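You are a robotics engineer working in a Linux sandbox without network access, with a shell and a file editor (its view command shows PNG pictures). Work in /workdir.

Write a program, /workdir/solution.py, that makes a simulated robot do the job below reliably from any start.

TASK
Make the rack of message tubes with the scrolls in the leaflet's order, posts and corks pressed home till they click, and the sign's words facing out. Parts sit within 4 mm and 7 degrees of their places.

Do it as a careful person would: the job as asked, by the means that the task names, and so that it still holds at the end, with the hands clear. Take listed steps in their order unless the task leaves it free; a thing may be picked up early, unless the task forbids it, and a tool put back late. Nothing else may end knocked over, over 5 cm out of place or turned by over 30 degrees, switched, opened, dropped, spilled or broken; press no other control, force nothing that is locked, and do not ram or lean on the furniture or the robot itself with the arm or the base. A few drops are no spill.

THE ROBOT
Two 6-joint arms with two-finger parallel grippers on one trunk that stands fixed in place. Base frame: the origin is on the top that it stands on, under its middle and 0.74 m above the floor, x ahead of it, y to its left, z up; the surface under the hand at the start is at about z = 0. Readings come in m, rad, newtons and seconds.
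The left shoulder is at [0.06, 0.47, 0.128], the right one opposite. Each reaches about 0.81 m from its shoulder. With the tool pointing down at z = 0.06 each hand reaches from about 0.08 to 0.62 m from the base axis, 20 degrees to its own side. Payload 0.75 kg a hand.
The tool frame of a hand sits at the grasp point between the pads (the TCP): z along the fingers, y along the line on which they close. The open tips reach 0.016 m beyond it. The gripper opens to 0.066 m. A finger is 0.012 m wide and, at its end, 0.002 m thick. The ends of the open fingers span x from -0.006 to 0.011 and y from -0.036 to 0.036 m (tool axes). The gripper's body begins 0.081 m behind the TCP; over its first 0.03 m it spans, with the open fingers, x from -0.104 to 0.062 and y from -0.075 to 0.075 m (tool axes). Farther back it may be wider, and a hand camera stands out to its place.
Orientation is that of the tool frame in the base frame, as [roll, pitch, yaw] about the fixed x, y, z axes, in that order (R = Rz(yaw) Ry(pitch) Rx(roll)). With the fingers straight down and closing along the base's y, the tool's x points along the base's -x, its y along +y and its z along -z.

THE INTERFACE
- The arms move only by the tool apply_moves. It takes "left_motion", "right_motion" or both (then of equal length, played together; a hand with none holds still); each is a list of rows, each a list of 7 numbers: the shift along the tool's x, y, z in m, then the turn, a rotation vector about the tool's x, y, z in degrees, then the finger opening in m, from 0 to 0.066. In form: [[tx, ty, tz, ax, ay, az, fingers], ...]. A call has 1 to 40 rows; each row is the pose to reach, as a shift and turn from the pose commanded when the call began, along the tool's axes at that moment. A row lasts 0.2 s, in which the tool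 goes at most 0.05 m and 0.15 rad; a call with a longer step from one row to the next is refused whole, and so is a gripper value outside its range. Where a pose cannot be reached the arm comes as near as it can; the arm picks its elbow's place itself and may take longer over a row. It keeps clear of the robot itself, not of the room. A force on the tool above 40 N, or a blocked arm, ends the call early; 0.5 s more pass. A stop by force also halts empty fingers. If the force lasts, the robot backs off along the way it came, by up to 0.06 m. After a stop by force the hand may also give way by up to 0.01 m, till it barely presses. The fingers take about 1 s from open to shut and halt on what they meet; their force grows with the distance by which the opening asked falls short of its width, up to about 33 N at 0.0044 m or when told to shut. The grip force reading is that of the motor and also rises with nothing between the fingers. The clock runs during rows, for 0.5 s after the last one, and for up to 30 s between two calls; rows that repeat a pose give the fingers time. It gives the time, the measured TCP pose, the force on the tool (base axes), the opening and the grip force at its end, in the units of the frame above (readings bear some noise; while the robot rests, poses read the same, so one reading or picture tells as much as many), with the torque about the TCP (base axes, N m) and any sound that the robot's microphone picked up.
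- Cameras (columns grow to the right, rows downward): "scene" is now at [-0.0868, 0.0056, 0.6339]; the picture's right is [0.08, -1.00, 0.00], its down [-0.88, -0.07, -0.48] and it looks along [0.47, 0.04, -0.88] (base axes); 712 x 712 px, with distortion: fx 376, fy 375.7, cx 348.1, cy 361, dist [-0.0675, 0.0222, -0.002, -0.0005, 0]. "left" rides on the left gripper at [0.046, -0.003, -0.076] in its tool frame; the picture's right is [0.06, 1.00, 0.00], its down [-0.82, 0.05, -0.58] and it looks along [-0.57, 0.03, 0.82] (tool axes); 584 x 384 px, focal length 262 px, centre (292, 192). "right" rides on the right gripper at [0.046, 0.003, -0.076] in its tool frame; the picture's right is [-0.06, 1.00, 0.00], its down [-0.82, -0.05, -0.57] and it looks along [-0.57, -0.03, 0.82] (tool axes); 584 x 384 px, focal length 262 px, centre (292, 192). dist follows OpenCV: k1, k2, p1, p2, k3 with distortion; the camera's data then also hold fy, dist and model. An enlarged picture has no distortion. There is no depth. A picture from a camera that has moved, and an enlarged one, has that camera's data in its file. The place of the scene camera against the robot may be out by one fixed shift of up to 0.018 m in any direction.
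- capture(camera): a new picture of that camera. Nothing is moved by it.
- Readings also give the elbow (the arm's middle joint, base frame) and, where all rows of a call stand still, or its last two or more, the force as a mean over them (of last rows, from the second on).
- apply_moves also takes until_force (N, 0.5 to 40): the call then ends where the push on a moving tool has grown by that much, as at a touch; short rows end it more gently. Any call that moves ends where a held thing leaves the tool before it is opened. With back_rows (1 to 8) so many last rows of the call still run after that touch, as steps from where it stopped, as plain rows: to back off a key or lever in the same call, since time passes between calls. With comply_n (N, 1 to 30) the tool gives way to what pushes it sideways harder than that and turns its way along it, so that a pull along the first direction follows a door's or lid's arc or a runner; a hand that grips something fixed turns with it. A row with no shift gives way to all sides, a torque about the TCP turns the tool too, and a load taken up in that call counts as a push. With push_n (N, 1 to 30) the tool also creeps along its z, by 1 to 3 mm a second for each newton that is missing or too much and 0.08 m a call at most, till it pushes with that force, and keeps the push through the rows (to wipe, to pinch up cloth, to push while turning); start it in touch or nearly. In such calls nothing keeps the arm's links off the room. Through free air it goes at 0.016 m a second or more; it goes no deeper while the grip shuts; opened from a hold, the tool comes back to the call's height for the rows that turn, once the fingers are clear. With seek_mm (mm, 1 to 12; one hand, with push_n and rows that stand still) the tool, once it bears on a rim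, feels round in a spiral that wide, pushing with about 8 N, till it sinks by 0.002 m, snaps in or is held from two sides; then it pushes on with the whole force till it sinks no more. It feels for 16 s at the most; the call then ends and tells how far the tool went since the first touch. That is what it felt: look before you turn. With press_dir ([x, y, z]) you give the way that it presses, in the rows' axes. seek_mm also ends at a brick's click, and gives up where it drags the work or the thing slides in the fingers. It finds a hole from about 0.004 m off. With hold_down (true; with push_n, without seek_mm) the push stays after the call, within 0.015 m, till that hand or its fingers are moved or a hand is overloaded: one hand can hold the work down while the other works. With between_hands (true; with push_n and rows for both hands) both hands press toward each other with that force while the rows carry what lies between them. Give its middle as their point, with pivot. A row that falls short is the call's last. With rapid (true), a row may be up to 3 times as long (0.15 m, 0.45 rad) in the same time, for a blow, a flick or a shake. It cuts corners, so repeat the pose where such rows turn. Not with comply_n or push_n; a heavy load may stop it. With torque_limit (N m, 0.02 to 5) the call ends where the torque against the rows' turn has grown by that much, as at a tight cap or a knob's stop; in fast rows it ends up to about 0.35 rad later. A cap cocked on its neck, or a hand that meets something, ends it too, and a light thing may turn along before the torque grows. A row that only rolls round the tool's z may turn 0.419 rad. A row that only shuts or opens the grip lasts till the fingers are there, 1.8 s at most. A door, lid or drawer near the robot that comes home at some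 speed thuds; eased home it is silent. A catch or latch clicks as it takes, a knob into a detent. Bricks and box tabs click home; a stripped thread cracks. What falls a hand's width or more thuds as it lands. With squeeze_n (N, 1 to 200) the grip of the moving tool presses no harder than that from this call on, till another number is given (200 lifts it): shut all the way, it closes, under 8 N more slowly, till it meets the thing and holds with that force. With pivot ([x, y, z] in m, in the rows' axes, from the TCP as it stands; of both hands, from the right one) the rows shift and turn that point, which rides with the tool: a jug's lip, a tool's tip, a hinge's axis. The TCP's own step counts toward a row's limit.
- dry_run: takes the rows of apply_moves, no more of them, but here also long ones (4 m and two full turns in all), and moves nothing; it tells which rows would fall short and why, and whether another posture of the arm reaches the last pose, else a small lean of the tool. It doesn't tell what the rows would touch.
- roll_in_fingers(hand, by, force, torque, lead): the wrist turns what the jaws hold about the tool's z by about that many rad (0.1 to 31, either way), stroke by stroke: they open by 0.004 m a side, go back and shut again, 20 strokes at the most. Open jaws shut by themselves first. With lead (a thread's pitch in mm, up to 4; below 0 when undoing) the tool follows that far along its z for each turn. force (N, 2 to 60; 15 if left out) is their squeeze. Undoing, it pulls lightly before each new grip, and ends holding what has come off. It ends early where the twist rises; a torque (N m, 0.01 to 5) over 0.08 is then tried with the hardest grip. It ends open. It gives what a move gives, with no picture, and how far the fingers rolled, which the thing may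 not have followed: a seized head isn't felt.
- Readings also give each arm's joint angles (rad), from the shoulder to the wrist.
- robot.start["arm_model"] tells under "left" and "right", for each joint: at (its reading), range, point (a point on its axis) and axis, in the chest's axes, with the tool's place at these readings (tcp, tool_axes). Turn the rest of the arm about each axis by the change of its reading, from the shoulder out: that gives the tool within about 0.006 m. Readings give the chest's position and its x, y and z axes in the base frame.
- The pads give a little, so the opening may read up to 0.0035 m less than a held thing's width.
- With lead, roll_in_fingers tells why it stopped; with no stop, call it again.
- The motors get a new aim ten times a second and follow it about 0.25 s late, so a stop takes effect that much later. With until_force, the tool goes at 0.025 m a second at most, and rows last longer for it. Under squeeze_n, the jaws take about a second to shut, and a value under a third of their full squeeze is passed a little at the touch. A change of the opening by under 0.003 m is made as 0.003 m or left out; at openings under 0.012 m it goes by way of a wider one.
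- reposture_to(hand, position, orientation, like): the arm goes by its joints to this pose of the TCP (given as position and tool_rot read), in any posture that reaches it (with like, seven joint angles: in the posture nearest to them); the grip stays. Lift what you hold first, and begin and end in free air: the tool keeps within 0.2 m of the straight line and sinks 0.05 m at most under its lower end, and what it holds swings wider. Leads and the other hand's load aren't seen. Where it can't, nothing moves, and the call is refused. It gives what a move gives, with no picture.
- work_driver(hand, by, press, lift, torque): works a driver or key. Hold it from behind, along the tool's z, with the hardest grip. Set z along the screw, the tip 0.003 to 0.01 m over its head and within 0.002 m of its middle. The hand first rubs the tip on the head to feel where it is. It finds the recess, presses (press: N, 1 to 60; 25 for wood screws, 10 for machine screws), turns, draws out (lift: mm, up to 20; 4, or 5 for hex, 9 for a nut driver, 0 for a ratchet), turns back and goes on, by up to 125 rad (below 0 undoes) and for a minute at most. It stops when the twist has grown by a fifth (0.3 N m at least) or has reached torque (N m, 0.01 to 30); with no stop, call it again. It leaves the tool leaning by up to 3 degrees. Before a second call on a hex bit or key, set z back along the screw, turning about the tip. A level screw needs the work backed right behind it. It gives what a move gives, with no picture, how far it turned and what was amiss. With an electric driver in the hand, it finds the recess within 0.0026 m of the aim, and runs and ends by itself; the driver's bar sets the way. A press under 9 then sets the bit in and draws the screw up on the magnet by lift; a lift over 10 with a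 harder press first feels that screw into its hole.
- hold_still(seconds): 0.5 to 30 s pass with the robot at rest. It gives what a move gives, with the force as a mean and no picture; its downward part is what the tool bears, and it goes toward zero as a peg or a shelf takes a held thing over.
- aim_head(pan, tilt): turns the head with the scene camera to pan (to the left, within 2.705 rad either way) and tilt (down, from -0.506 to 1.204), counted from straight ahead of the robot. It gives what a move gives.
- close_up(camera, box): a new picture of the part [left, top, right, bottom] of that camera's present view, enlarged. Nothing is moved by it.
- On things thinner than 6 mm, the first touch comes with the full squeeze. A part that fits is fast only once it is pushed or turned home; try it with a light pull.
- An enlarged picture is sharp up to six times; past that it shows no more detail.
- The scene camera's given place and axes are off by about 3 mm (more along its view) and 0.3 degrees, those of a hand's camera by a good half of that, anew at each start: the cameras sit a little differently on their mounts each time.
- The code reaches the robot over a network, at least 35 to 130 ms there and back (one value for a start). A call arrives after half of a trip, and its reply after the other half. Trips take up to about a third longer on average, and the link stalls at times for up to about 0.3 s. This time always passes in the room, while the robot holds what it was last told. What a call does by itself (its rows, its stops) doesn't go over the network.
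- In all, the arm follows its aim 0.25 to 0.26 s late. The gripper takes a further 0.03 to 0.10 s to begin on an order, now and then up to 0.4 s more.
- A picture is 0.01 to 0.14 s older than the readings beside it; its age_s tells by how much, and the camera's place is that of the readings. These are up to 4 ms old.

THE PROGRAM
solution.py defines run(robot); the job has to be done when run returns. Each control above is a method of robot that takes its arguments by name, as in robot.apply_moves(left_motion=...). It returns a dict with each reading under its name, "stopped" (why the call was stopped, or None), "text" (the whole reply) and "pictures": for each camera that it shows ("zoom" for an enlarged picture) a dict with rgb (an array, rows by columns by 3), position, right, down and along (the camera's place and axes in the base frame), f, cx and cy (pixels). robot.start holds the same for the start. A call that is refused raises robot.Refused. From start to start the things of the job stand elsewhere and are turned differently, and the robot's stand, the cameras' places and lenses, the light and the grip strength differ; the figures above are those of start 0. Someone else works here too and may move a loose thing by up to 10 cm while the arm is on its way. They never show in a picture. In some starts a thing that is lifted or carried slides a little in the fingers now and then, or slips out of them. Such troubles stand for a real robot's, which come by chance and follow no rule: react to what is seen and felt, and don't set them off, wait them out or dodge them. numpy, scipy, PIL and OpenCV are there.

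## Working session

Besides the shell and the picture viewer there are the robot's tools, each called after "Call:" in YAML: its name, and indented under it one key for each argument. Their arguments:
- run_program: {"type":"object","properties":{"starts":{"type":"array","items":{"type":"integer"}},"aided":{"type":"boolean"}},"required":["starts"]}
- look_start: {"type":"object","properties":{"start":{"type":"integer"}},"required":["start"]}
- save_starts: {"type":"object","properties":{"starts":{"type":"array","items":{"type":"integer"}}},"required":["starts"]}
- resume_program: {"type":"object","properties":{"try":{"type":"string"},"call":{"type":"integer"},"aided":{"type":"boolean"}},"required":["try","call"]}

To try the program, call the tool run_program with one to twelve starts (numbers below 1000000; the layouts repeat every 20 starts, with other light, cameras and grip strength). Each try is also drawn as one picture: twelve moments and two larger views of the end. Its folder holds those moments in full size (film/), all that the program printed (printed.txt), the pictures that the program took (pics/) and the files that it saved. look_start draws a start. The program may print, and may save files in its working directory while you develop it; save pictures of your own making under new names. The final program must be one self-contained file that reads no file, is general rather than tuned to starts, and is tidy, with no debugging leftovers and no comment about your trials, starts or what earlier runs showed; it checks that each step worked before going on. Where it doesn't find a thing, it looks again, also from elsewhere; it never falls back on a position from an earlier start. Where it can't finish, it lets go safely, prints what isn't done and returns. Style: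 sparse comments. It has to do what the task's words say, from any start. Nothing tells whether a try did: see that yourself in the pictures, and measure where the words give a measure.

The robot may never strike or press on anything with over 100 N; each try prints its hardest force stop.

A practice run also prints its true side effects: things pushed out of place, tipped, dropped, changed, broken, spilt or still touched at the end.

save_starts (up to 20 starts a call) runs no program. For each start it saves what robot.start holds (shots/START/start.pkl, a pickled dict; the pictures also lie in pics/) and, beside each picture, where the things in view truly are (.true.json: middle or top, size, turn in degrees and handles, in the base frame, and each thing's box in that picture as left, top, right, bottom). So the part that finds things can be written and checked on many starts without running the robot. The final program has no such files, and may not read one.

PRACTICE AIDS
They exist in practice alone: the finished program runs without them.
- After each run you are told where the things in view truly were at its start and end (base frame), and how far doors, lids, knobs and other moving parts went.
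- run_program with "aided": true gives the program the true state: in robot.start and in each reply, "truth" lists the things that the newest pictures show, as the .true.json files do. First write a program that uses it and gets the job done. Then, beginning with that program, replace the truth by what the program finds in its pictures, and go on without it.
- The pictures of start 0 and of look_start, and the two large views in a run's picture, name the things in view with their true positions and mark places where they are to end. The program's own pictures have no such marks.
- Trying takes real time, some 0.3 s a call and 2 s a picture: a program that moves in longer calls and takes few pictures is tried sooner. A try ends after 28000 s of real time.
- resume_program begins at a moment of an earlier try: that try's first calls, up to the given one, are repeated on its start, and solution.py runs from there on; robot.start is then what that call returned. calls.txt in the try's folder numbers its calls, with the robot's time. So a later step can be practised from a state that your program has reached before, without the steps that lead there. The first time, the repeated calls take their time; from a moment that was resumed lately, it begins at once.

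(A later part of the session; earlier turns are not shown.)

```bash
cd /workdir && ls && wc -l src/*.py && ls runs | tail -12
```

```text
build.py
dev
mont.py
pics
runs
shots
solution.py
src
src_bak_019
src_old
start0
tab.py
v
  119 src/a_geometry.py
  164 src/b_things.py
  218 src/c_view.py
  319 src/d_find.py
  267 src/e_arm.py
  166 src/f_plan.py
  203 src/g_site.py
  189 src/h_hands.py
  326 src/i_job.py
 1971 total
019_start3
019_start4
019_start5
019_start6
019_start7
019_start8
020_start10
020_start11
021_start12
021_start13
021_start14
021_start15
```

```bash
cd /workdir && cat src/d_find.py src/g_site.py
```

```text
# ---------------------------------------------------------------- finding things

WHITE = ('tube', 'post')
PLATE_STAND, HOLE_FLOOR, LEAFLET_LEAN = 0.008, 0.003, 0.535
LEAST_SCORE, SURE_SCORE = 0.5, 1.05


def ramp(value, low, high):
    return np.clip((value - low) / (high - low), 0, 1)


def tones(view):
    """The picture's colours with the camera's cast taken out: the mat is near (-0.7, 0.3), the table (0.3, 0)."""
    if view.tones is None:
        c, g = (cv2.GaussianBlur(a, (0, 0), 1.2) for a in (view.warmth, view.green))
        lit = (view.free > 0.5) & (view.grey > np.log(45)) & (view.image.max(2) < 248)
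        mat = lit & (view.teal > 0.9)
        cold, teal = (np.median(a[mat]) if mat.sum() > 500 else usual for a, usual in ((c, -0.75), (g, 0.3)))
        wood = lit & (c > cold + 0.85)
        warm = np.median(c[wood]) if wood.sum() > 3000 else cold + 1.12
        view.tones = np.dstack([(c - warm) / (warm - cold) + 0.3, g - teal + 0.3]).astype('f4')
    return view.tones


def likeness(view, kind, hue=None):
    """How much each pixel has the colour of such a thing, from 0 to 1."""
    c, g = np.moveaxis(tones(view), 2, 0)
    glare = 0.14 * ramp(view.image[..., 0], 225, 252) + 0.04 * ramp(view.image[..., 1], 235, 252)
    if kind == 'tube':
        like = ramp(c, -0.58, -0.48) * ramp(c + glare, 0.25, 0.17) * ramp(g, 0.3, 0.22) * ramp(view.grey, 3.9, 4.3)
    elif kind == 'post':
        like = ramp(c, -0.3, -0.2) * ramp(c + glare, 0.23, 0.16) * ramp(view.grey, 4.2, 4.7)
    elif kind == 'cork':
        like = ramp(c, 0.33, 0.43) * ramp(g, 0.16, 0.08) * ramp(g, -0.25, -0.15)
    elif kind == 'sign':
        like = ramp(g, -0.15, -0.3) * ramp(c, -0.1, 0.05)
    elif kind == 'scroll':
        like = ramp(np.hypot(c - hue[0], g - hue[1]), 0.3, 0.15)
    else:
        like = ramp(c, 0.0, 0.2) * ramp(g, -0.3, -0.15)
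    return (like * view.free).astype('f4')


def resting(kind):
    """The ways in which a thing can rest, as turns and the height of its middle over the floor."""
    thing = Thing(kind, np.eye(4))
    half = thing.length / 2
    if kind in ROUND:
        ways = [(np.eye(3), half)] + [(turn(0, np.pi), half)] * (kind == 'cork')
        return ways + [(turn(2, a * DEG) @ turn(1, np.pi / 2), thing.radius) for a in range(0, 360, 15)]
    yaws = [turn(2, a * DEG) for a in range(-90, 90, 6)]
    return [(R, half + stand) for R in yaws for stand in ((PLATE_STAND, 0) if kind == 'plate' else (0,))]


def probes(view, thing, R, middles):
    """Pixels on and just beside a thing for each place of its middle."""
    if thing.kind not in ROUND:
        (hx, hy), h = thing.solids[0][0], thing.length / 2
        on = lattice([-0.8 * hx, 0.8 * hx], np.linspace(-0.92, 0.92, 7) * hy, [h] if hx > 0.01 else [0, 0.7 * h])
        off = np.vstack([lattice([hx + 0.005], np.linspace(-0.9, 0.9, 5) * hy, [h + 0.003]),
                         lattice([-hx - 0.005], np.linspace(-0.9, 0.9, 5) * hy, [-h - 0.005]),
                         lattice([-0.5 * hx, 0.5 * hx], [-hy - 0.009, hy + 0.009], [0])])
        return (view.project(middles[:, None] + P @ R.T) for P in (on, off))
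    rays = unit(middles - view.eye)[:, None]
    axis = R[:, 2]
    side = unit(np.cross(rays, axis + 1e-4))
    ahead = np.cross(side, rays)
    low, high = {'post': (-0.025, 0.015), 'cork': (-0.002, 0.0105)}.get(thing.kind, np.array([-0.5, 0.5]) * thing.length)
    spine = middles[:, None] + np.linspace(low, high, 6 if thing.kind != 'cork' else 2)[:, None] * axis
    cap = thing.radius * abs(rays @ axis)[..., None] * ahead
    ends = np.concatenate([spine[:, :1] - 0.6 * cap, spine[:, -1:] + 0.6 * cap], 1)
    on = [spine + k * thing.radius * side for k in (-0.65, 0, 0.65)] + [ends]
    off = [spine + k * (thing.radius + 0.004) * side for k in (-1, 1)]
    beyond = middles[:, None] + np.array([[-0.5], [0.5]]) * thing.length * axis + np.array([[-1], [1]]) * (cap + 0.004 * ahead)
    off += [beyond + k * thing.radius * side for k in (-0.4, 0.4)]
    return (view.project(np.concatenate(P, 1)) for P in (on, off))


def colour_score(views, thing, R, middles):
    """How much more of the thing's colour lies within its outline than around it."""
    total, weight = 0, 1e-6
    for view in views:
        like, clear = view.likeness[thing.kind, thing.hue]
        on, off = probes(view, thing, R, middles)
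        seen = view.sample(clear, on).mean(1)
        inside = view.sample(like, on).mean(1) / (seen + 1e-6)
        around = view.sample(like, off).mean(1) / np.maximum(view.sample(clear, off).mean(1), 0.5)
        w = seen ** 2 * (1 if view is views[0] else np.clip(0.2 / norm(middles - view.eye, axis=1), 0, 0.8) ** 2)
        total, weight = total + w * (inside - 0.7 * around), weight + w
    return total / np.maximum(weight, 0.3)


def map_likeness(view, kind, hue, known):
    """Keeps the likeness with the view, leaving out the known things that are of such a colour."""
    clear = view.free.copy()
    for thing in known:
        if thing.kind in ('leaflet', kind) or (thing.kind in WHITE) == (kind in WHITE):
            view.blot(clear, carry(thing.pose, thing.corners()))
    view.likeness[kind, hue] = likeness(view, kind, hue) * clear, clear


def guesses(views, kind, hue, area, count):
    """Groups of rival poses of rest, within the area (two corners), whose outline holds the thing's colour."""
    thing, view = Thing(kind, np.eye(4), hue), views[0]
    like = view.likeness[kind, hue][0]
    xy = lattice(*(np.arange(lo, hi, 0.003 if kind in ROUND else 0.004) for lo, hi in zip(*area)))
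    outside = (abs(xy) - MAT_HALF).max(1)
    size = int(2.2 * min(thing.radius, 0.007) * view.f / norm(np.r_[xy.mean(0), 0] - view.eye)) + 1
    near = cv2.blur(like, (size, size))
    found = []
    for R, height in resting(kind):
        middles = np.c_[xy, floor_at(xy) + height]
        upright = abs(R[2, 2]) > 0.5
        if kind in ROUND and upright:
            middles = middles[(outside < 0) | (outside > 0.6 * thing.radius)]
        spot = [0, 0, 0.012 - height] if kind == 'tube' and upright else R @ [0.8 * thing.radius * (kind == 'plate'), 0, 0]
        middles = middles[view.sample(near, view.project(middles + spot)) > 0.3]
        if len(middles):
            middles = middles[np.argsort(-colour_score(views[:1], thing, R, middles))[:count * (60 if upright else 12)]]
            found += [(score, R, m) for score, m in zip(colour_score(views, thing, R, middles), middles) if score > 0.2]
    if not found:
        return
    _, turns, middles = (np.array(a) for a in zip(*sorted(found, key=lambda f: -f[0])))
    axes = turns[:, :, 2 if kind in ROUND else 1]
    sight = unit(middles - view.eye)
    left = np.ones(len(middles), bool)
    while left.any():
        lead = left.argmax()
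        apart = np.cross(middles - middles[lead], sight[lead])
        lengthwise = unit(np.cross(axes[lead], sight[lead]))
        sideways = norm(apart - np.outer(apart @ lengthwise, lengthwise), axis=1)
        group = left & (sideways < 0.014) & (norm(apart, axis=1) < max(0.018, 0.45 * thing.length))
        left &= ~group
        poses = []
        while group.any() and len(poses) < {'cork': 7, 'tube': 4, 'post': 3, 'scroll': 3}.get(kind, 1):
            i = group.argmax()
            group &= (abs(axes @ axes[i]) < 0.85) | (norm((middles - middles[i]) * [1, 1, 4], axis=1) > 0.025)
            poses.append(frame(middles[i], turns[i]) @ frame([0, 0, -thing.length / 2]))
        flip = {'base': frame(R=turn(2, np.pi)), 'post': FLIPS['post'], 'cork': FLIPS['cork']}.get(kind)
        poses += [pose @ flip for pose in poses if flip is not None]
        yield [Thing(kind, pose, hue) for pose in poses]


def visible_edges(view, thing, others):
    edges = thing.contour(view.eye)
    world = placed(thing.pose, edges)
    keep = view.sees(world[:, :3]) & (world[:, 2] > floor_at(world) - 0.002)
    near = [t for t in others if t is not thing and (t.kind, thing.kind) != ('tube', 'scroll')
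            and norm(np.cross(t.middle - view.eye, unit(thing.middle - view.eye))) < 0.2]
    return edges[keep & ~hidden_by(near, view.eye, world[:, :3])], len(edges)


def search_edges(thing, views, others, prior, reach):
    """The nudge that lays most of the thing's edges on steps in colour (cross-entropy search)."""
    tables = []
    for view in views:
        edges = placed(thing.pose, visible_edges(view, thing, others)[0])
        score, s, uv, n = view.profiles(edges, reach * view.f / norm(thing.middle - view.eye))
        slope = ((view.project(edges[:, None, :3] + 1e-4 * np.eye(3)) - uv[:, None]) * n[:, None]).sum(2) / 1e-4
        J = np.c_[slope, np.cross(edges[:, :3] - thing.middle, slope)] / (s[1] - s[0])
        tables.append((view, (score / (score + 0.12)).astype('f4'), J))
    random = np.random.default_rng(0)
    mean = np.zeros(6)
    spread = inv(prior + weights([0.6 * reach] * 3, [0.6 * reach / norm(thing.corners().std(0))] * 3))
    for _ in range(5):
        X = random.multivariate_normal(mean, spread, 500)
        X[0] = mean
        gain = -0.5 * ((X @ prior) * X).sum(1)
        for view, score, J in tables:
            if len(J):
                where = np.dstack(np.broadcast_arrays(X @ J.T + score.shape[1] // 2, np.arange(len(J))))
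                gain += 0.7 * view.sample(score, where).sum(1)
        best = X[np.argsort(-gain)[:12]]
        mean, spread = best[0], np.cov(best.T) + 0.05 * spread
    return mean


def fit(thing, views, others, prior, reach):
    """Moves the thing by up to the reach, till its edges lie on those in the pictures."""
    centre = frame([0, 0, thing.length / 2])
    start = thing.pose @ centre
    if thing.kind in ROUND:
        prior = prior + 1e6 * np.outer(*[np.r_[0, 0, 0, thing.pose[:3, 2]]] * 2)
    x = search_edges(thing, views, others, prior, reach)
    thing.pose = nudged(start, x) @ inv(centre)

    def misfit(x):
        pose = nudged(start, x)
        return np.concatenate([((v.project(carry(pose, P)) - q) * n).sum(1) for v, P, q, n in found])

    for reach in (0.0012, 0.0007):
        found = []
        for view in views:
            edges, _ = visible_edges(view, thing, others)
            pixels = max(1.5, reach * view.f / norm(thing.middle - view.eye))
            strength, q, n = view.find_edges(placed(thing.pose, edges), pixels)
            ok = strength > 0.04
            found.append((view, edges[ok, :3] - centre[:3, 3], q[ok], n[ok] / pixels * ramp(strength[ok, None], -0.1, 0.2)))
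        x, _ = solve(misfit, prior * 3, 0.45, x, 3)
        thing.pose = nudged(start, x) @ inv(centre)


def support(thing, views, others):
    """The share of the thing's edges that the pictures bear out."""
    total = count = 0
    for view in views:
        edges, whole = visible_edges(view, thing, others)
        edges = placed(thing.pose, edges)
        near = max(0.8, 0.0004 * view.f / norm(thing.middle - view.eye))
        strength, q, n = view.find_edges(edges, 2.5 * near)
        miss = ((view.project(edges[:, :3]) - q) * n).sum(1)
        total += (ramp(strength, 0.03, 0.15) * np.exp(-0.5 * (miss / near) ** 2)).sum()
        count += len(edges) + 0.1 * (whole - len(edges))
    return total / max(count, 1)


def refit(thing, views, others, prior, reach):
    fit(thing, views, others, prior, reach)
    return support(thing, views, others)


def refit_ends(thing, views, others, prior, reach):
    """Like refit, but turns a part end for end once all its pictures so far speak for that."""
    if thing.kind not in ('tube', 'post', 'cork') or thing.kind == 'post' and thing.standing:
        return refit(thing, views, others, prior, reach)
    rival = Thing(thing.kind, thing.pose @ FLIPS[thing.kind])
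    own, other = (refit(t, views, [t for t in others if t is not thing], prior, reach) for t in (thing, rival))
    thing.surety += own - other
    if thing.surety < 0:
        thing.pose, thing.surety = rival.pose, -thing.surety
    return max(own, other)


def prior_about(thing, pivot, shifts, turns):
    """How freely the thing may shift along, and turn about, the axes of the pivot frame."""
    A = np.kron(np.eye(2), pivot[:3, :3].T)
    A[:3, 3:] = pivot[:3, :3].T @ np.cross(np.eye(3), pivot[:3, 3] - thing.middle).T
    return A.T @ weights(shifts, turns) @ A


def rest_prior(thing):
    """How freely a thing that rests on the table or the mat may differ from a guess."""
    to_rim = abs((abs(thing.middle[:2]) - MAT_HALF).max())
    lying = thing.kind in ROUND and abs(thing.pose[2, 2]) < 0.9
    if lying and to_rim < thing.length / 2 + 0.012:
        return weights([0.01, 0.01, 0.005], [0.2] * 3)
    rise = 0.004 if thing.kind == 'plate' else 0.0007
    return weights([0.01, 0.01, rise], [0.005, 0.005, 0.3])


def witnesses(thing, views):
    """The first view, and the two others that show the thing best."""
    corners = carry(thing.pose, thing.corners())
    worth = [view.sees(corners).mean() ** 3 / norm(thing.middle - view.eye) for view in views[1:]]
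    return views[:1] + [views[1 + i] for i in np.argsort(worth)[::-1][:2] if worth[i] > 1]


def appraise(thing, views, known):
    """Fits a guess and tells how well it is borne out in edges and colour."""
    views = witnesses(thing, views)
    reach = 0.008 if thing.kind in ROUND else 0.014
    fit(thing, views[:1], known, rest_prior(thing), reach)
    if len(views) > 1:
        fit(thing, views, known, rest_prior(thing), 0.005)
    thing.colour = colour_score(views, thing, thing.pose[:3, :3], thing.middle[None])[0]
    thing.edge = support(thing, views, known)
    steep = abs(thing.pose[2, 2])
    unlikely = 0.2 * (steep > 0.9 and abs(lowest(thing) - floor_at(thing.middle)) > 0.006) + 0.06 * (0.1 < steep < 0.9)
    unlikely += 0.04 * (thing.kind == 'cork' and not thing.standing)
    return thing.edge + 0.5 * thing.colour - unlikely * (thing.kind in ROUND)


def overlap(view, a, b):
    """The share of the smaller outline that two things have in common."""
    hulls = [cv2.convexHull(view.project(carry(t.pose, t.corners())).astype('f4')) for t in (a, b)]
    return cv2.intersectConvexConvex(*hulls)[0] / min(cv2.contourArea(h) for h in hulls)


def clash(view, a, b):
    sunk = distances(b.footprints(), carry(a.pose, a.corners())).min() < -0.003
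    if b.kind not in ROUND and a.kind in ROUND:
        return sunk and not a.standing or a.kind == 'cork' and overlap(view, a, b) > 0.8
    return sunk or overlap(view, a, b) > (0.75 if a.kind == b.kind else 0.9)


def find(views, kind, count, area, known, hue=None):
    """The best borne out things of a kind beside the known ones, so many at the most."""
    for view in views:
        map_likeness(view, kind, hue, known)
    found, spare = [], 2
    for group in guesses(views, kind, hue, area, count):
        group = [t for t in group if not any(overlap(views[0], t, other) > 0.8 for other in found)]
        for thing in group:
            thing.score = appraise(thing, views, known)
        good = [t for t in group if t.score > LEAST_SCORE and not any(clash(views[0], t, other) for other in known)]
        ranked, found = sorted(found + good, key=lambda t: -t.score), []
        for thing in ranked:
            if not any(clash(views[0], thing, other) for other in found):
                found.append(thing)
        spare -= bool(group) and (len(found) >= count or not good)
        if spare < 0 or len(found) >= count and found[count - 1].score > SURE_SCORE:
            break
    return found[:count]


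def find_leaflet(view):
    """The leaflet leans back behind the mat, and is the only thing there that is full of print."""
    (_, half), _, height = SOLIDS['leaflet'][0]
    ys, zs = np.arange(-0.7, 0.7, 0.002), np.arange(0.4 * height, height, 0.002)
    sheet = carry(frame([MAT_HALF[0] + 0.03, 0, 0], turn(1, LEAFLET_LEAN)), lattice([0], ys, zs))
    grey = view.sample(view.grey, view.project(sheet)).reshape(len(ys), len(zs))
    ink = ramp(cv2.morphologyEx(grey, cv2.MORPH_BLACKHAT, np.ones((7, 7))), 0.1, 0.3).mean(1)
    y = ys[np.convolve(ramp(ink, 0.02, 0.08), np.hanning(int(half / 0.001) + 20) ** 0.2, 'same').argmax()]
    tries = [Thing('leaflet', frame([MAT_HALF[0] + dx, y + dy, 0], turn(1, LEAFLET_LEAN)))
             for dx, dy in lattice([0.025, 0.05], [-0.03, -0.01, 0.01])]
    scores = [refit(t, [view], [], weights([0.02, 0.02, 0.002], [0.003, 0.02, 0.03]), 0.02) for t in tries]
    return [tries[np.argmax(scores)]] if max(scores) > 0.3 else []


# ---------------------------------------------------------------- the workplace

WORK_AREA = (np.array([-0.27, -0.52]), np.array([0.28, 0.54]))
# The trunk, the arms' feet and the wall, in the robot's frame: x, y, half length, half width, corner radius, top.
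FIXED = [(0.03, 0, 0, 0, 0.03, 0.7), (0.03, 0, 0, 0, 0.055, 0.03), (0.3, -0.68, 0.6, 0.1, 0, 1.0)]
FIXED += [(0.06, y, 0, 0, r, top) for y in (0.47, -0.47) for r, top in ((0.125, 0.03), (0.08, 0.2))]
FLAT_THINGS = ('base', 'plate', 'tube block', 'scroll block', 'sign')
TUBE_SEAT = BASE_HEIGHT - POCKET_DEPTH
SEAT_HEIGHT = {'post': BASE_HEIGHT, 'plate': BASE_HEIGHT + POST_BODY, 'tube': TUBE_SEAT, 'scroll': TUBE_SEAT + 0.004,
               'cork': TUBE_SEAT + 0.076, 'sign': BASE_HEIGHT - SLOT_DEPTH}
# Where on the leaflet its fifth picture shows the scrolls' upper ends.
PRINTED_SCROLLS = np.linspace([0, 0.183, 0.150], [0, 0.128, 0.143], 5)
HEAD_POSES = ((0.0, 0.9), (0.08, 0.8), (-0.08, 1.0))
# Places of the left hand over the mat (x, y, azimuth, tilt) from which its camera surveys it.
TOUR = np.array([(-0.10, 0.22, 0, 0), (0.06, 0.25, 0, 0.1), (-0.03, 0.08, -1.5, 0.45), (0.0, 0.28, 1.4, 0),
                 (-0.02, 0.2, 2.0, -0.2)])


class Site:
    """What is known of the table, and the looking that keeps it so."""

    def __init__(self, robot):
        self.robot, self.things, self.stands, self.surveys, self.attempt = Link(robot), [], [], 0, 0
        self.arms = [Arm(self.robot, side) for side in ('left', 'right')]
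        self.origin = np.eye(4)

    def all(self, kind):
        return [t for t in self.things if t.kind == kind]

    def one(self, kind):
        if not self.all(kind):
            raise Setback('the %s is not to be seen' % kind)
        return self.all(kind)[0]

    def loose(self, kind, hue=None):
        return [t for t in self.all(kind) if t.bearer is not self.base and hue in (None, t.hue)]

    def mounted(self, kind, y):
        return next((t for t in self.all(kind) if t.bearer is self.base and abs(t.seat[1, 3] - y) < 0.015), None)

    def place(self, kind, y=0.0):
        """Where such a part ends."""
        return self.base.pose @ frame([SLOT_X if kind == 'sign' else ROW_X, y, SEAT_HEIGHT[kind]])

    def forget(self, thing):
        """Leaves it to the next survey to find the thing."""
        thing.rest_on(None, thing.pose)
        if thing.kind in ROUND:
            self.things.remove(thing)

    def space(self, *without, ahead=False):
        """The room as it is without some things, or as it will be with the rack built."""
        yaw = np.arctan2(self.origin[1, 0], self.origin[0, 0])
        fixed = [(*(self.origin @ [x, y, 0, 1])[:2], yaw, *size) for x, y, *size in FIXED]
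        things = [t for t in self.things if t not in without]
        if ahead:
            things += [Thing('plate', self.place('plate'))] + [Thing('cork', self.place('cork', y)) for y in POCKETS]
        return Space(things, fixed + self.stands)

    def travel(self, arm, joints):
        for other in self.arms:
            if other is not arm:
                self.park(other)
        arm.sweep(self.space(arm.held).route(arm, joints))

    def park(self, arm):
        if not arm.parked:
            arm.sweep(self.space(arm.held).route(arm, arm.rest))
            arm.aim = arm.rest

    def zoom(self, points, eye):
        """An enlarged picture of the scene camera that takes in the points."""
        d = carry(inv(eye), points)
        uv = d[:, :2] / d[:, 2:]
        middle, half = (uv.min(0) + uv.max(0)) / 2, np.ptp(uv, axis=0).max() / 2
        k1, k2 = self.raw.get('dist', [0, 0])[:2]
        r2 = middle @ middle
        centre = middle * (1 + k1 * r2 + k2 * r2 ** 2) * self.raw['f'] + [self.raw['cx'], self.raw['cy']]
        size = self.raw['rgb'].shape[0]
        half = np.clip(half * self.raw['f'], size / 12, size / 2 - 1)
        centre = np.clip(centre, half, size - half)
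        box = np.r_[centre - half, centre + half].round().astype(int).tolist()
        return self.robot('close_up', camera='scene', box=box)['pictures']['zoom']

    def watch(self, *things):
        """Views of the things by the camera of the hand that is out, and last a close one by the scene camera."""
        views = [arm.look(self.things) for arm in self.arms if not arm.parked]
        points = np.vstack([carry(t.pose, t.corners()) for t in things])
        view = View(self.zoom(points.mean(0) + 1.12 * (points - points.mean(0)), self.eye), self.eye)
        for arm in self.arms:
            arm.mask(view, body=True)
        return views + [view]

    def panorama(self):
        (x0, y0), (x1, y1) = WORK_AREA
        strips = [lattice([x0, x1], [y], [0, 0.04]) for y in np.linspace(y0, y1, 7)[1::2]]
        pictures = [self.zoom(np.vstack([s, s + [0, 0.06, 0], s - [0, 0.06, 0]]), self.eye) for s in strips]
        self.scene = View(stitch(pictures, np.median([p['f'] for p in pictures])), self.eye)
        return self.scene

    def tour(self, arm):
        """Views by a hand's camera, from other places at each survey."""
        views = []
        shift = np.sin(self.surveys * np.array([2.4, 1.3, 4.1, 0.9])) * [0.04, 0.06, 0.5, 0.1]
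        for x, y, azimuth, tilt in TOUR + shift:
            joints = arm.joints_for(frame([x, y * arm.sign, 0.21], pointing(azimuth * arm.sign, tilt)))
            if arm.reaches(joints):
                self.travel(arm, joints)
                arm.play([arm.aim])
                views.append(arm.look(self.things, wide=True))
        return [view for view in views if view.located]

    def orient(self):
        """Finds the mat and the larger things, and reads the leaflet; turns the head where one of them fails."""
        for arm in self.arms:
            arm.reset()
        for pan, tilt in HEAD_POSES:
            self.robot('aim_head', pan=pan, tilt=tilt)
            self.raw = self.robot('capture', camera='scene')['pictures']['scene']
            try:
                self.find_mat()
                for kind in FLAT_THINGS:
                    self.things += find([self.scene], kind, 1, (-MAT_HALF, MAT_HALF), self.things)
                self.base = self.one('base')
                self.stands = [(*self.one('plate').footprints()[0][:-1], MAT_TOP + PLATE_STAND),
                               (*self.one('sign').middle[:2], 0, 0.012, 0.027, 0, MAT_TOP + 0.010)]
                return self.find_scrolls()
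            except Setback as why:
                print('looking again:', why)
        raise Trouble("the things on the table can't be made out")

    def find_mat(self):
        stated = stated_pose(self.raw)
        view = View(self.zoom(lattice([0.12, 0.72], [-0.45, 0.45], [0, 0.1]), stated), stated)
        xs, ys = np.arange(0, 0.8, 0.003), np.arange(-0.7, 0.7, 0.003)
        cells = lattice(xs, ys, [MAT_TOP])
        teal = view.sample(view.teal * (view.green > 0.12), view.project(cells)).reshape(len(xs), len(ys)) > 0.5
        teal = cv2.morphologyEx(teal.astype('u1'), cv2.MORPH_OPEN, np.ones((3, 3)))
        count, labels, stats, _ = cv2.connectedComponentsWithStats(teal)
        if count < 2:
            raise Setback('the mat is not to be seen')
        centre, _, angle = cv2.minAreaRect(cells[labels.ravel() == 1 + stats[1:, 4].argmax(), :2].astype('f4'))
        view.pose = inv(frame([*centre, 0], turn(2, ((angle + 45) % 90 - 45) * DEG))) @ stated
        view.locate(inv(weights([0.02] * 3, [0.02] * 3)), [], (16, 8, 4, 2))
        self.eye = view.pose
        if self.panorama().locate(inv(weights([0.01] * 3, [0.01] * 3)), [], (10, 4)) is None:
            raise Setback("the mat's grid can't be made out")
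        self.eye = view.pose = self.scene.pose
        origin = self.eye @ inv(stated)
        yaw = turn(2, np.arctan2(origin[1, 0], origin[0, 0]))
        self.origin = frame((self.eye[:3, 3] - yaw @ stated[:3, 3]) * [1, 1, 0], yaw)
        for arm in self.arms:
            arm.origin = self.origin
        self.things = find_leaflet(view)

    def find_scrolls(self):
        block = self.one('scroll block')
        for x, y, _ in HOLES['scroll block']:
            scroll = Thing('scroll', block.pose @ frame([x, y, HOLE_FLOOR]))
            upper = carry(scroll.pose, lattice([0], [-0.002, 0, 0.002], np.linspace(0.042, 0.058, 8)))
            scroll.hue = tuple(np.median(self.scene.sample(tones(self.scene), self.scene.project(upper)), 0))
            scroll.rest_on(block, scroll.pose)
            self.things.append(scroll)
        self.hues = self.in_order(np.array([t.hue for t in self.all('scroll')]))

    def in_order(self, hues):
        """Sorts the scrolls' colours as the leaflet prints them, from left to right."""
        sheet = self.one('leaflet').pose
        view = View(self.zoom(carry(sheet, PRINTED_SCROLLS), self.eye), self.eye)
        shifts = lattice([0], *[np.arange(-0.005, 0.0051, 0.001)] * 2)
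        spots = shifts[:, None, None] + PRINTED_SCROLLS[:, None] + lattice([0], [-0.001, 0, 0.001], [-0.002, 0, 0.002])
        printed = view.sample(np.dstack([view.warmth, view.green]), view.project(carry(sheet, spots))).mean(2)
        printed -= printed.mean(1, keepdims=True)
        printed, real = printed[(printed ** 2).sum((1, 2)).argmax()], hues - hues.mean(0)
        unlike = norm(printed[:, None] / printed.std() - real / real.std(), axis=2)
        order = linear_sum_assignment(unlike)[1]
        if (unlike.argmin(1) != order).sum() > 1:
            raise Setback("the scrolls' order can't be read")
        return [tuple(hues[k]) for k in order]

    def survey(self):
        """Checks the things that aren't yet in the rack, and finds anew those that are not where they were."""
        views = [self.panorama() if self.surveys else self.scene] + [v for arm in self.arms for v in self.tour(arm)]
        self.surveys += 1
        for thing in [t for t in self.things if not t.bearer and t.kind != 'leaflet']:
            if any(refit(thing, witnesses(thing, views), self.things, rest_prior(thing), reach) > 0.45
                   for reach in ((0.005,) if thing.kind in ROUND else (0.005, 0.02))):
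                continue
            self.forget(thing)
            if thing.kind not in ROUND and not thing.riders:
                others = [t for t in self.things if thing not in (t, t.bearer)]
                for found in find(views, thing.kind, 1, WORK_AREA, others):
                    thing.pose = found.pose
        wanted = [('tube', None, 5), ('post', None, 2), ('cork', None, 5)] + [('scroll', hue, 1) for hue in self.hues]
        for kind, hue, count in wanted:
            missing = count - sum(t.hue == hue for t in self.all(kind))
            for thing in find(views, kind, missing, WORK_AREA, self.things, hue) if missing > 0 else []:
                self.things.append(thing)
                if kind == 'tube':
                    thing.surety = 0.1 * thing.standing
                    refit_ends(thing, witnesses(thing, views), self.things, rest_prior(thing), 0.003)
```

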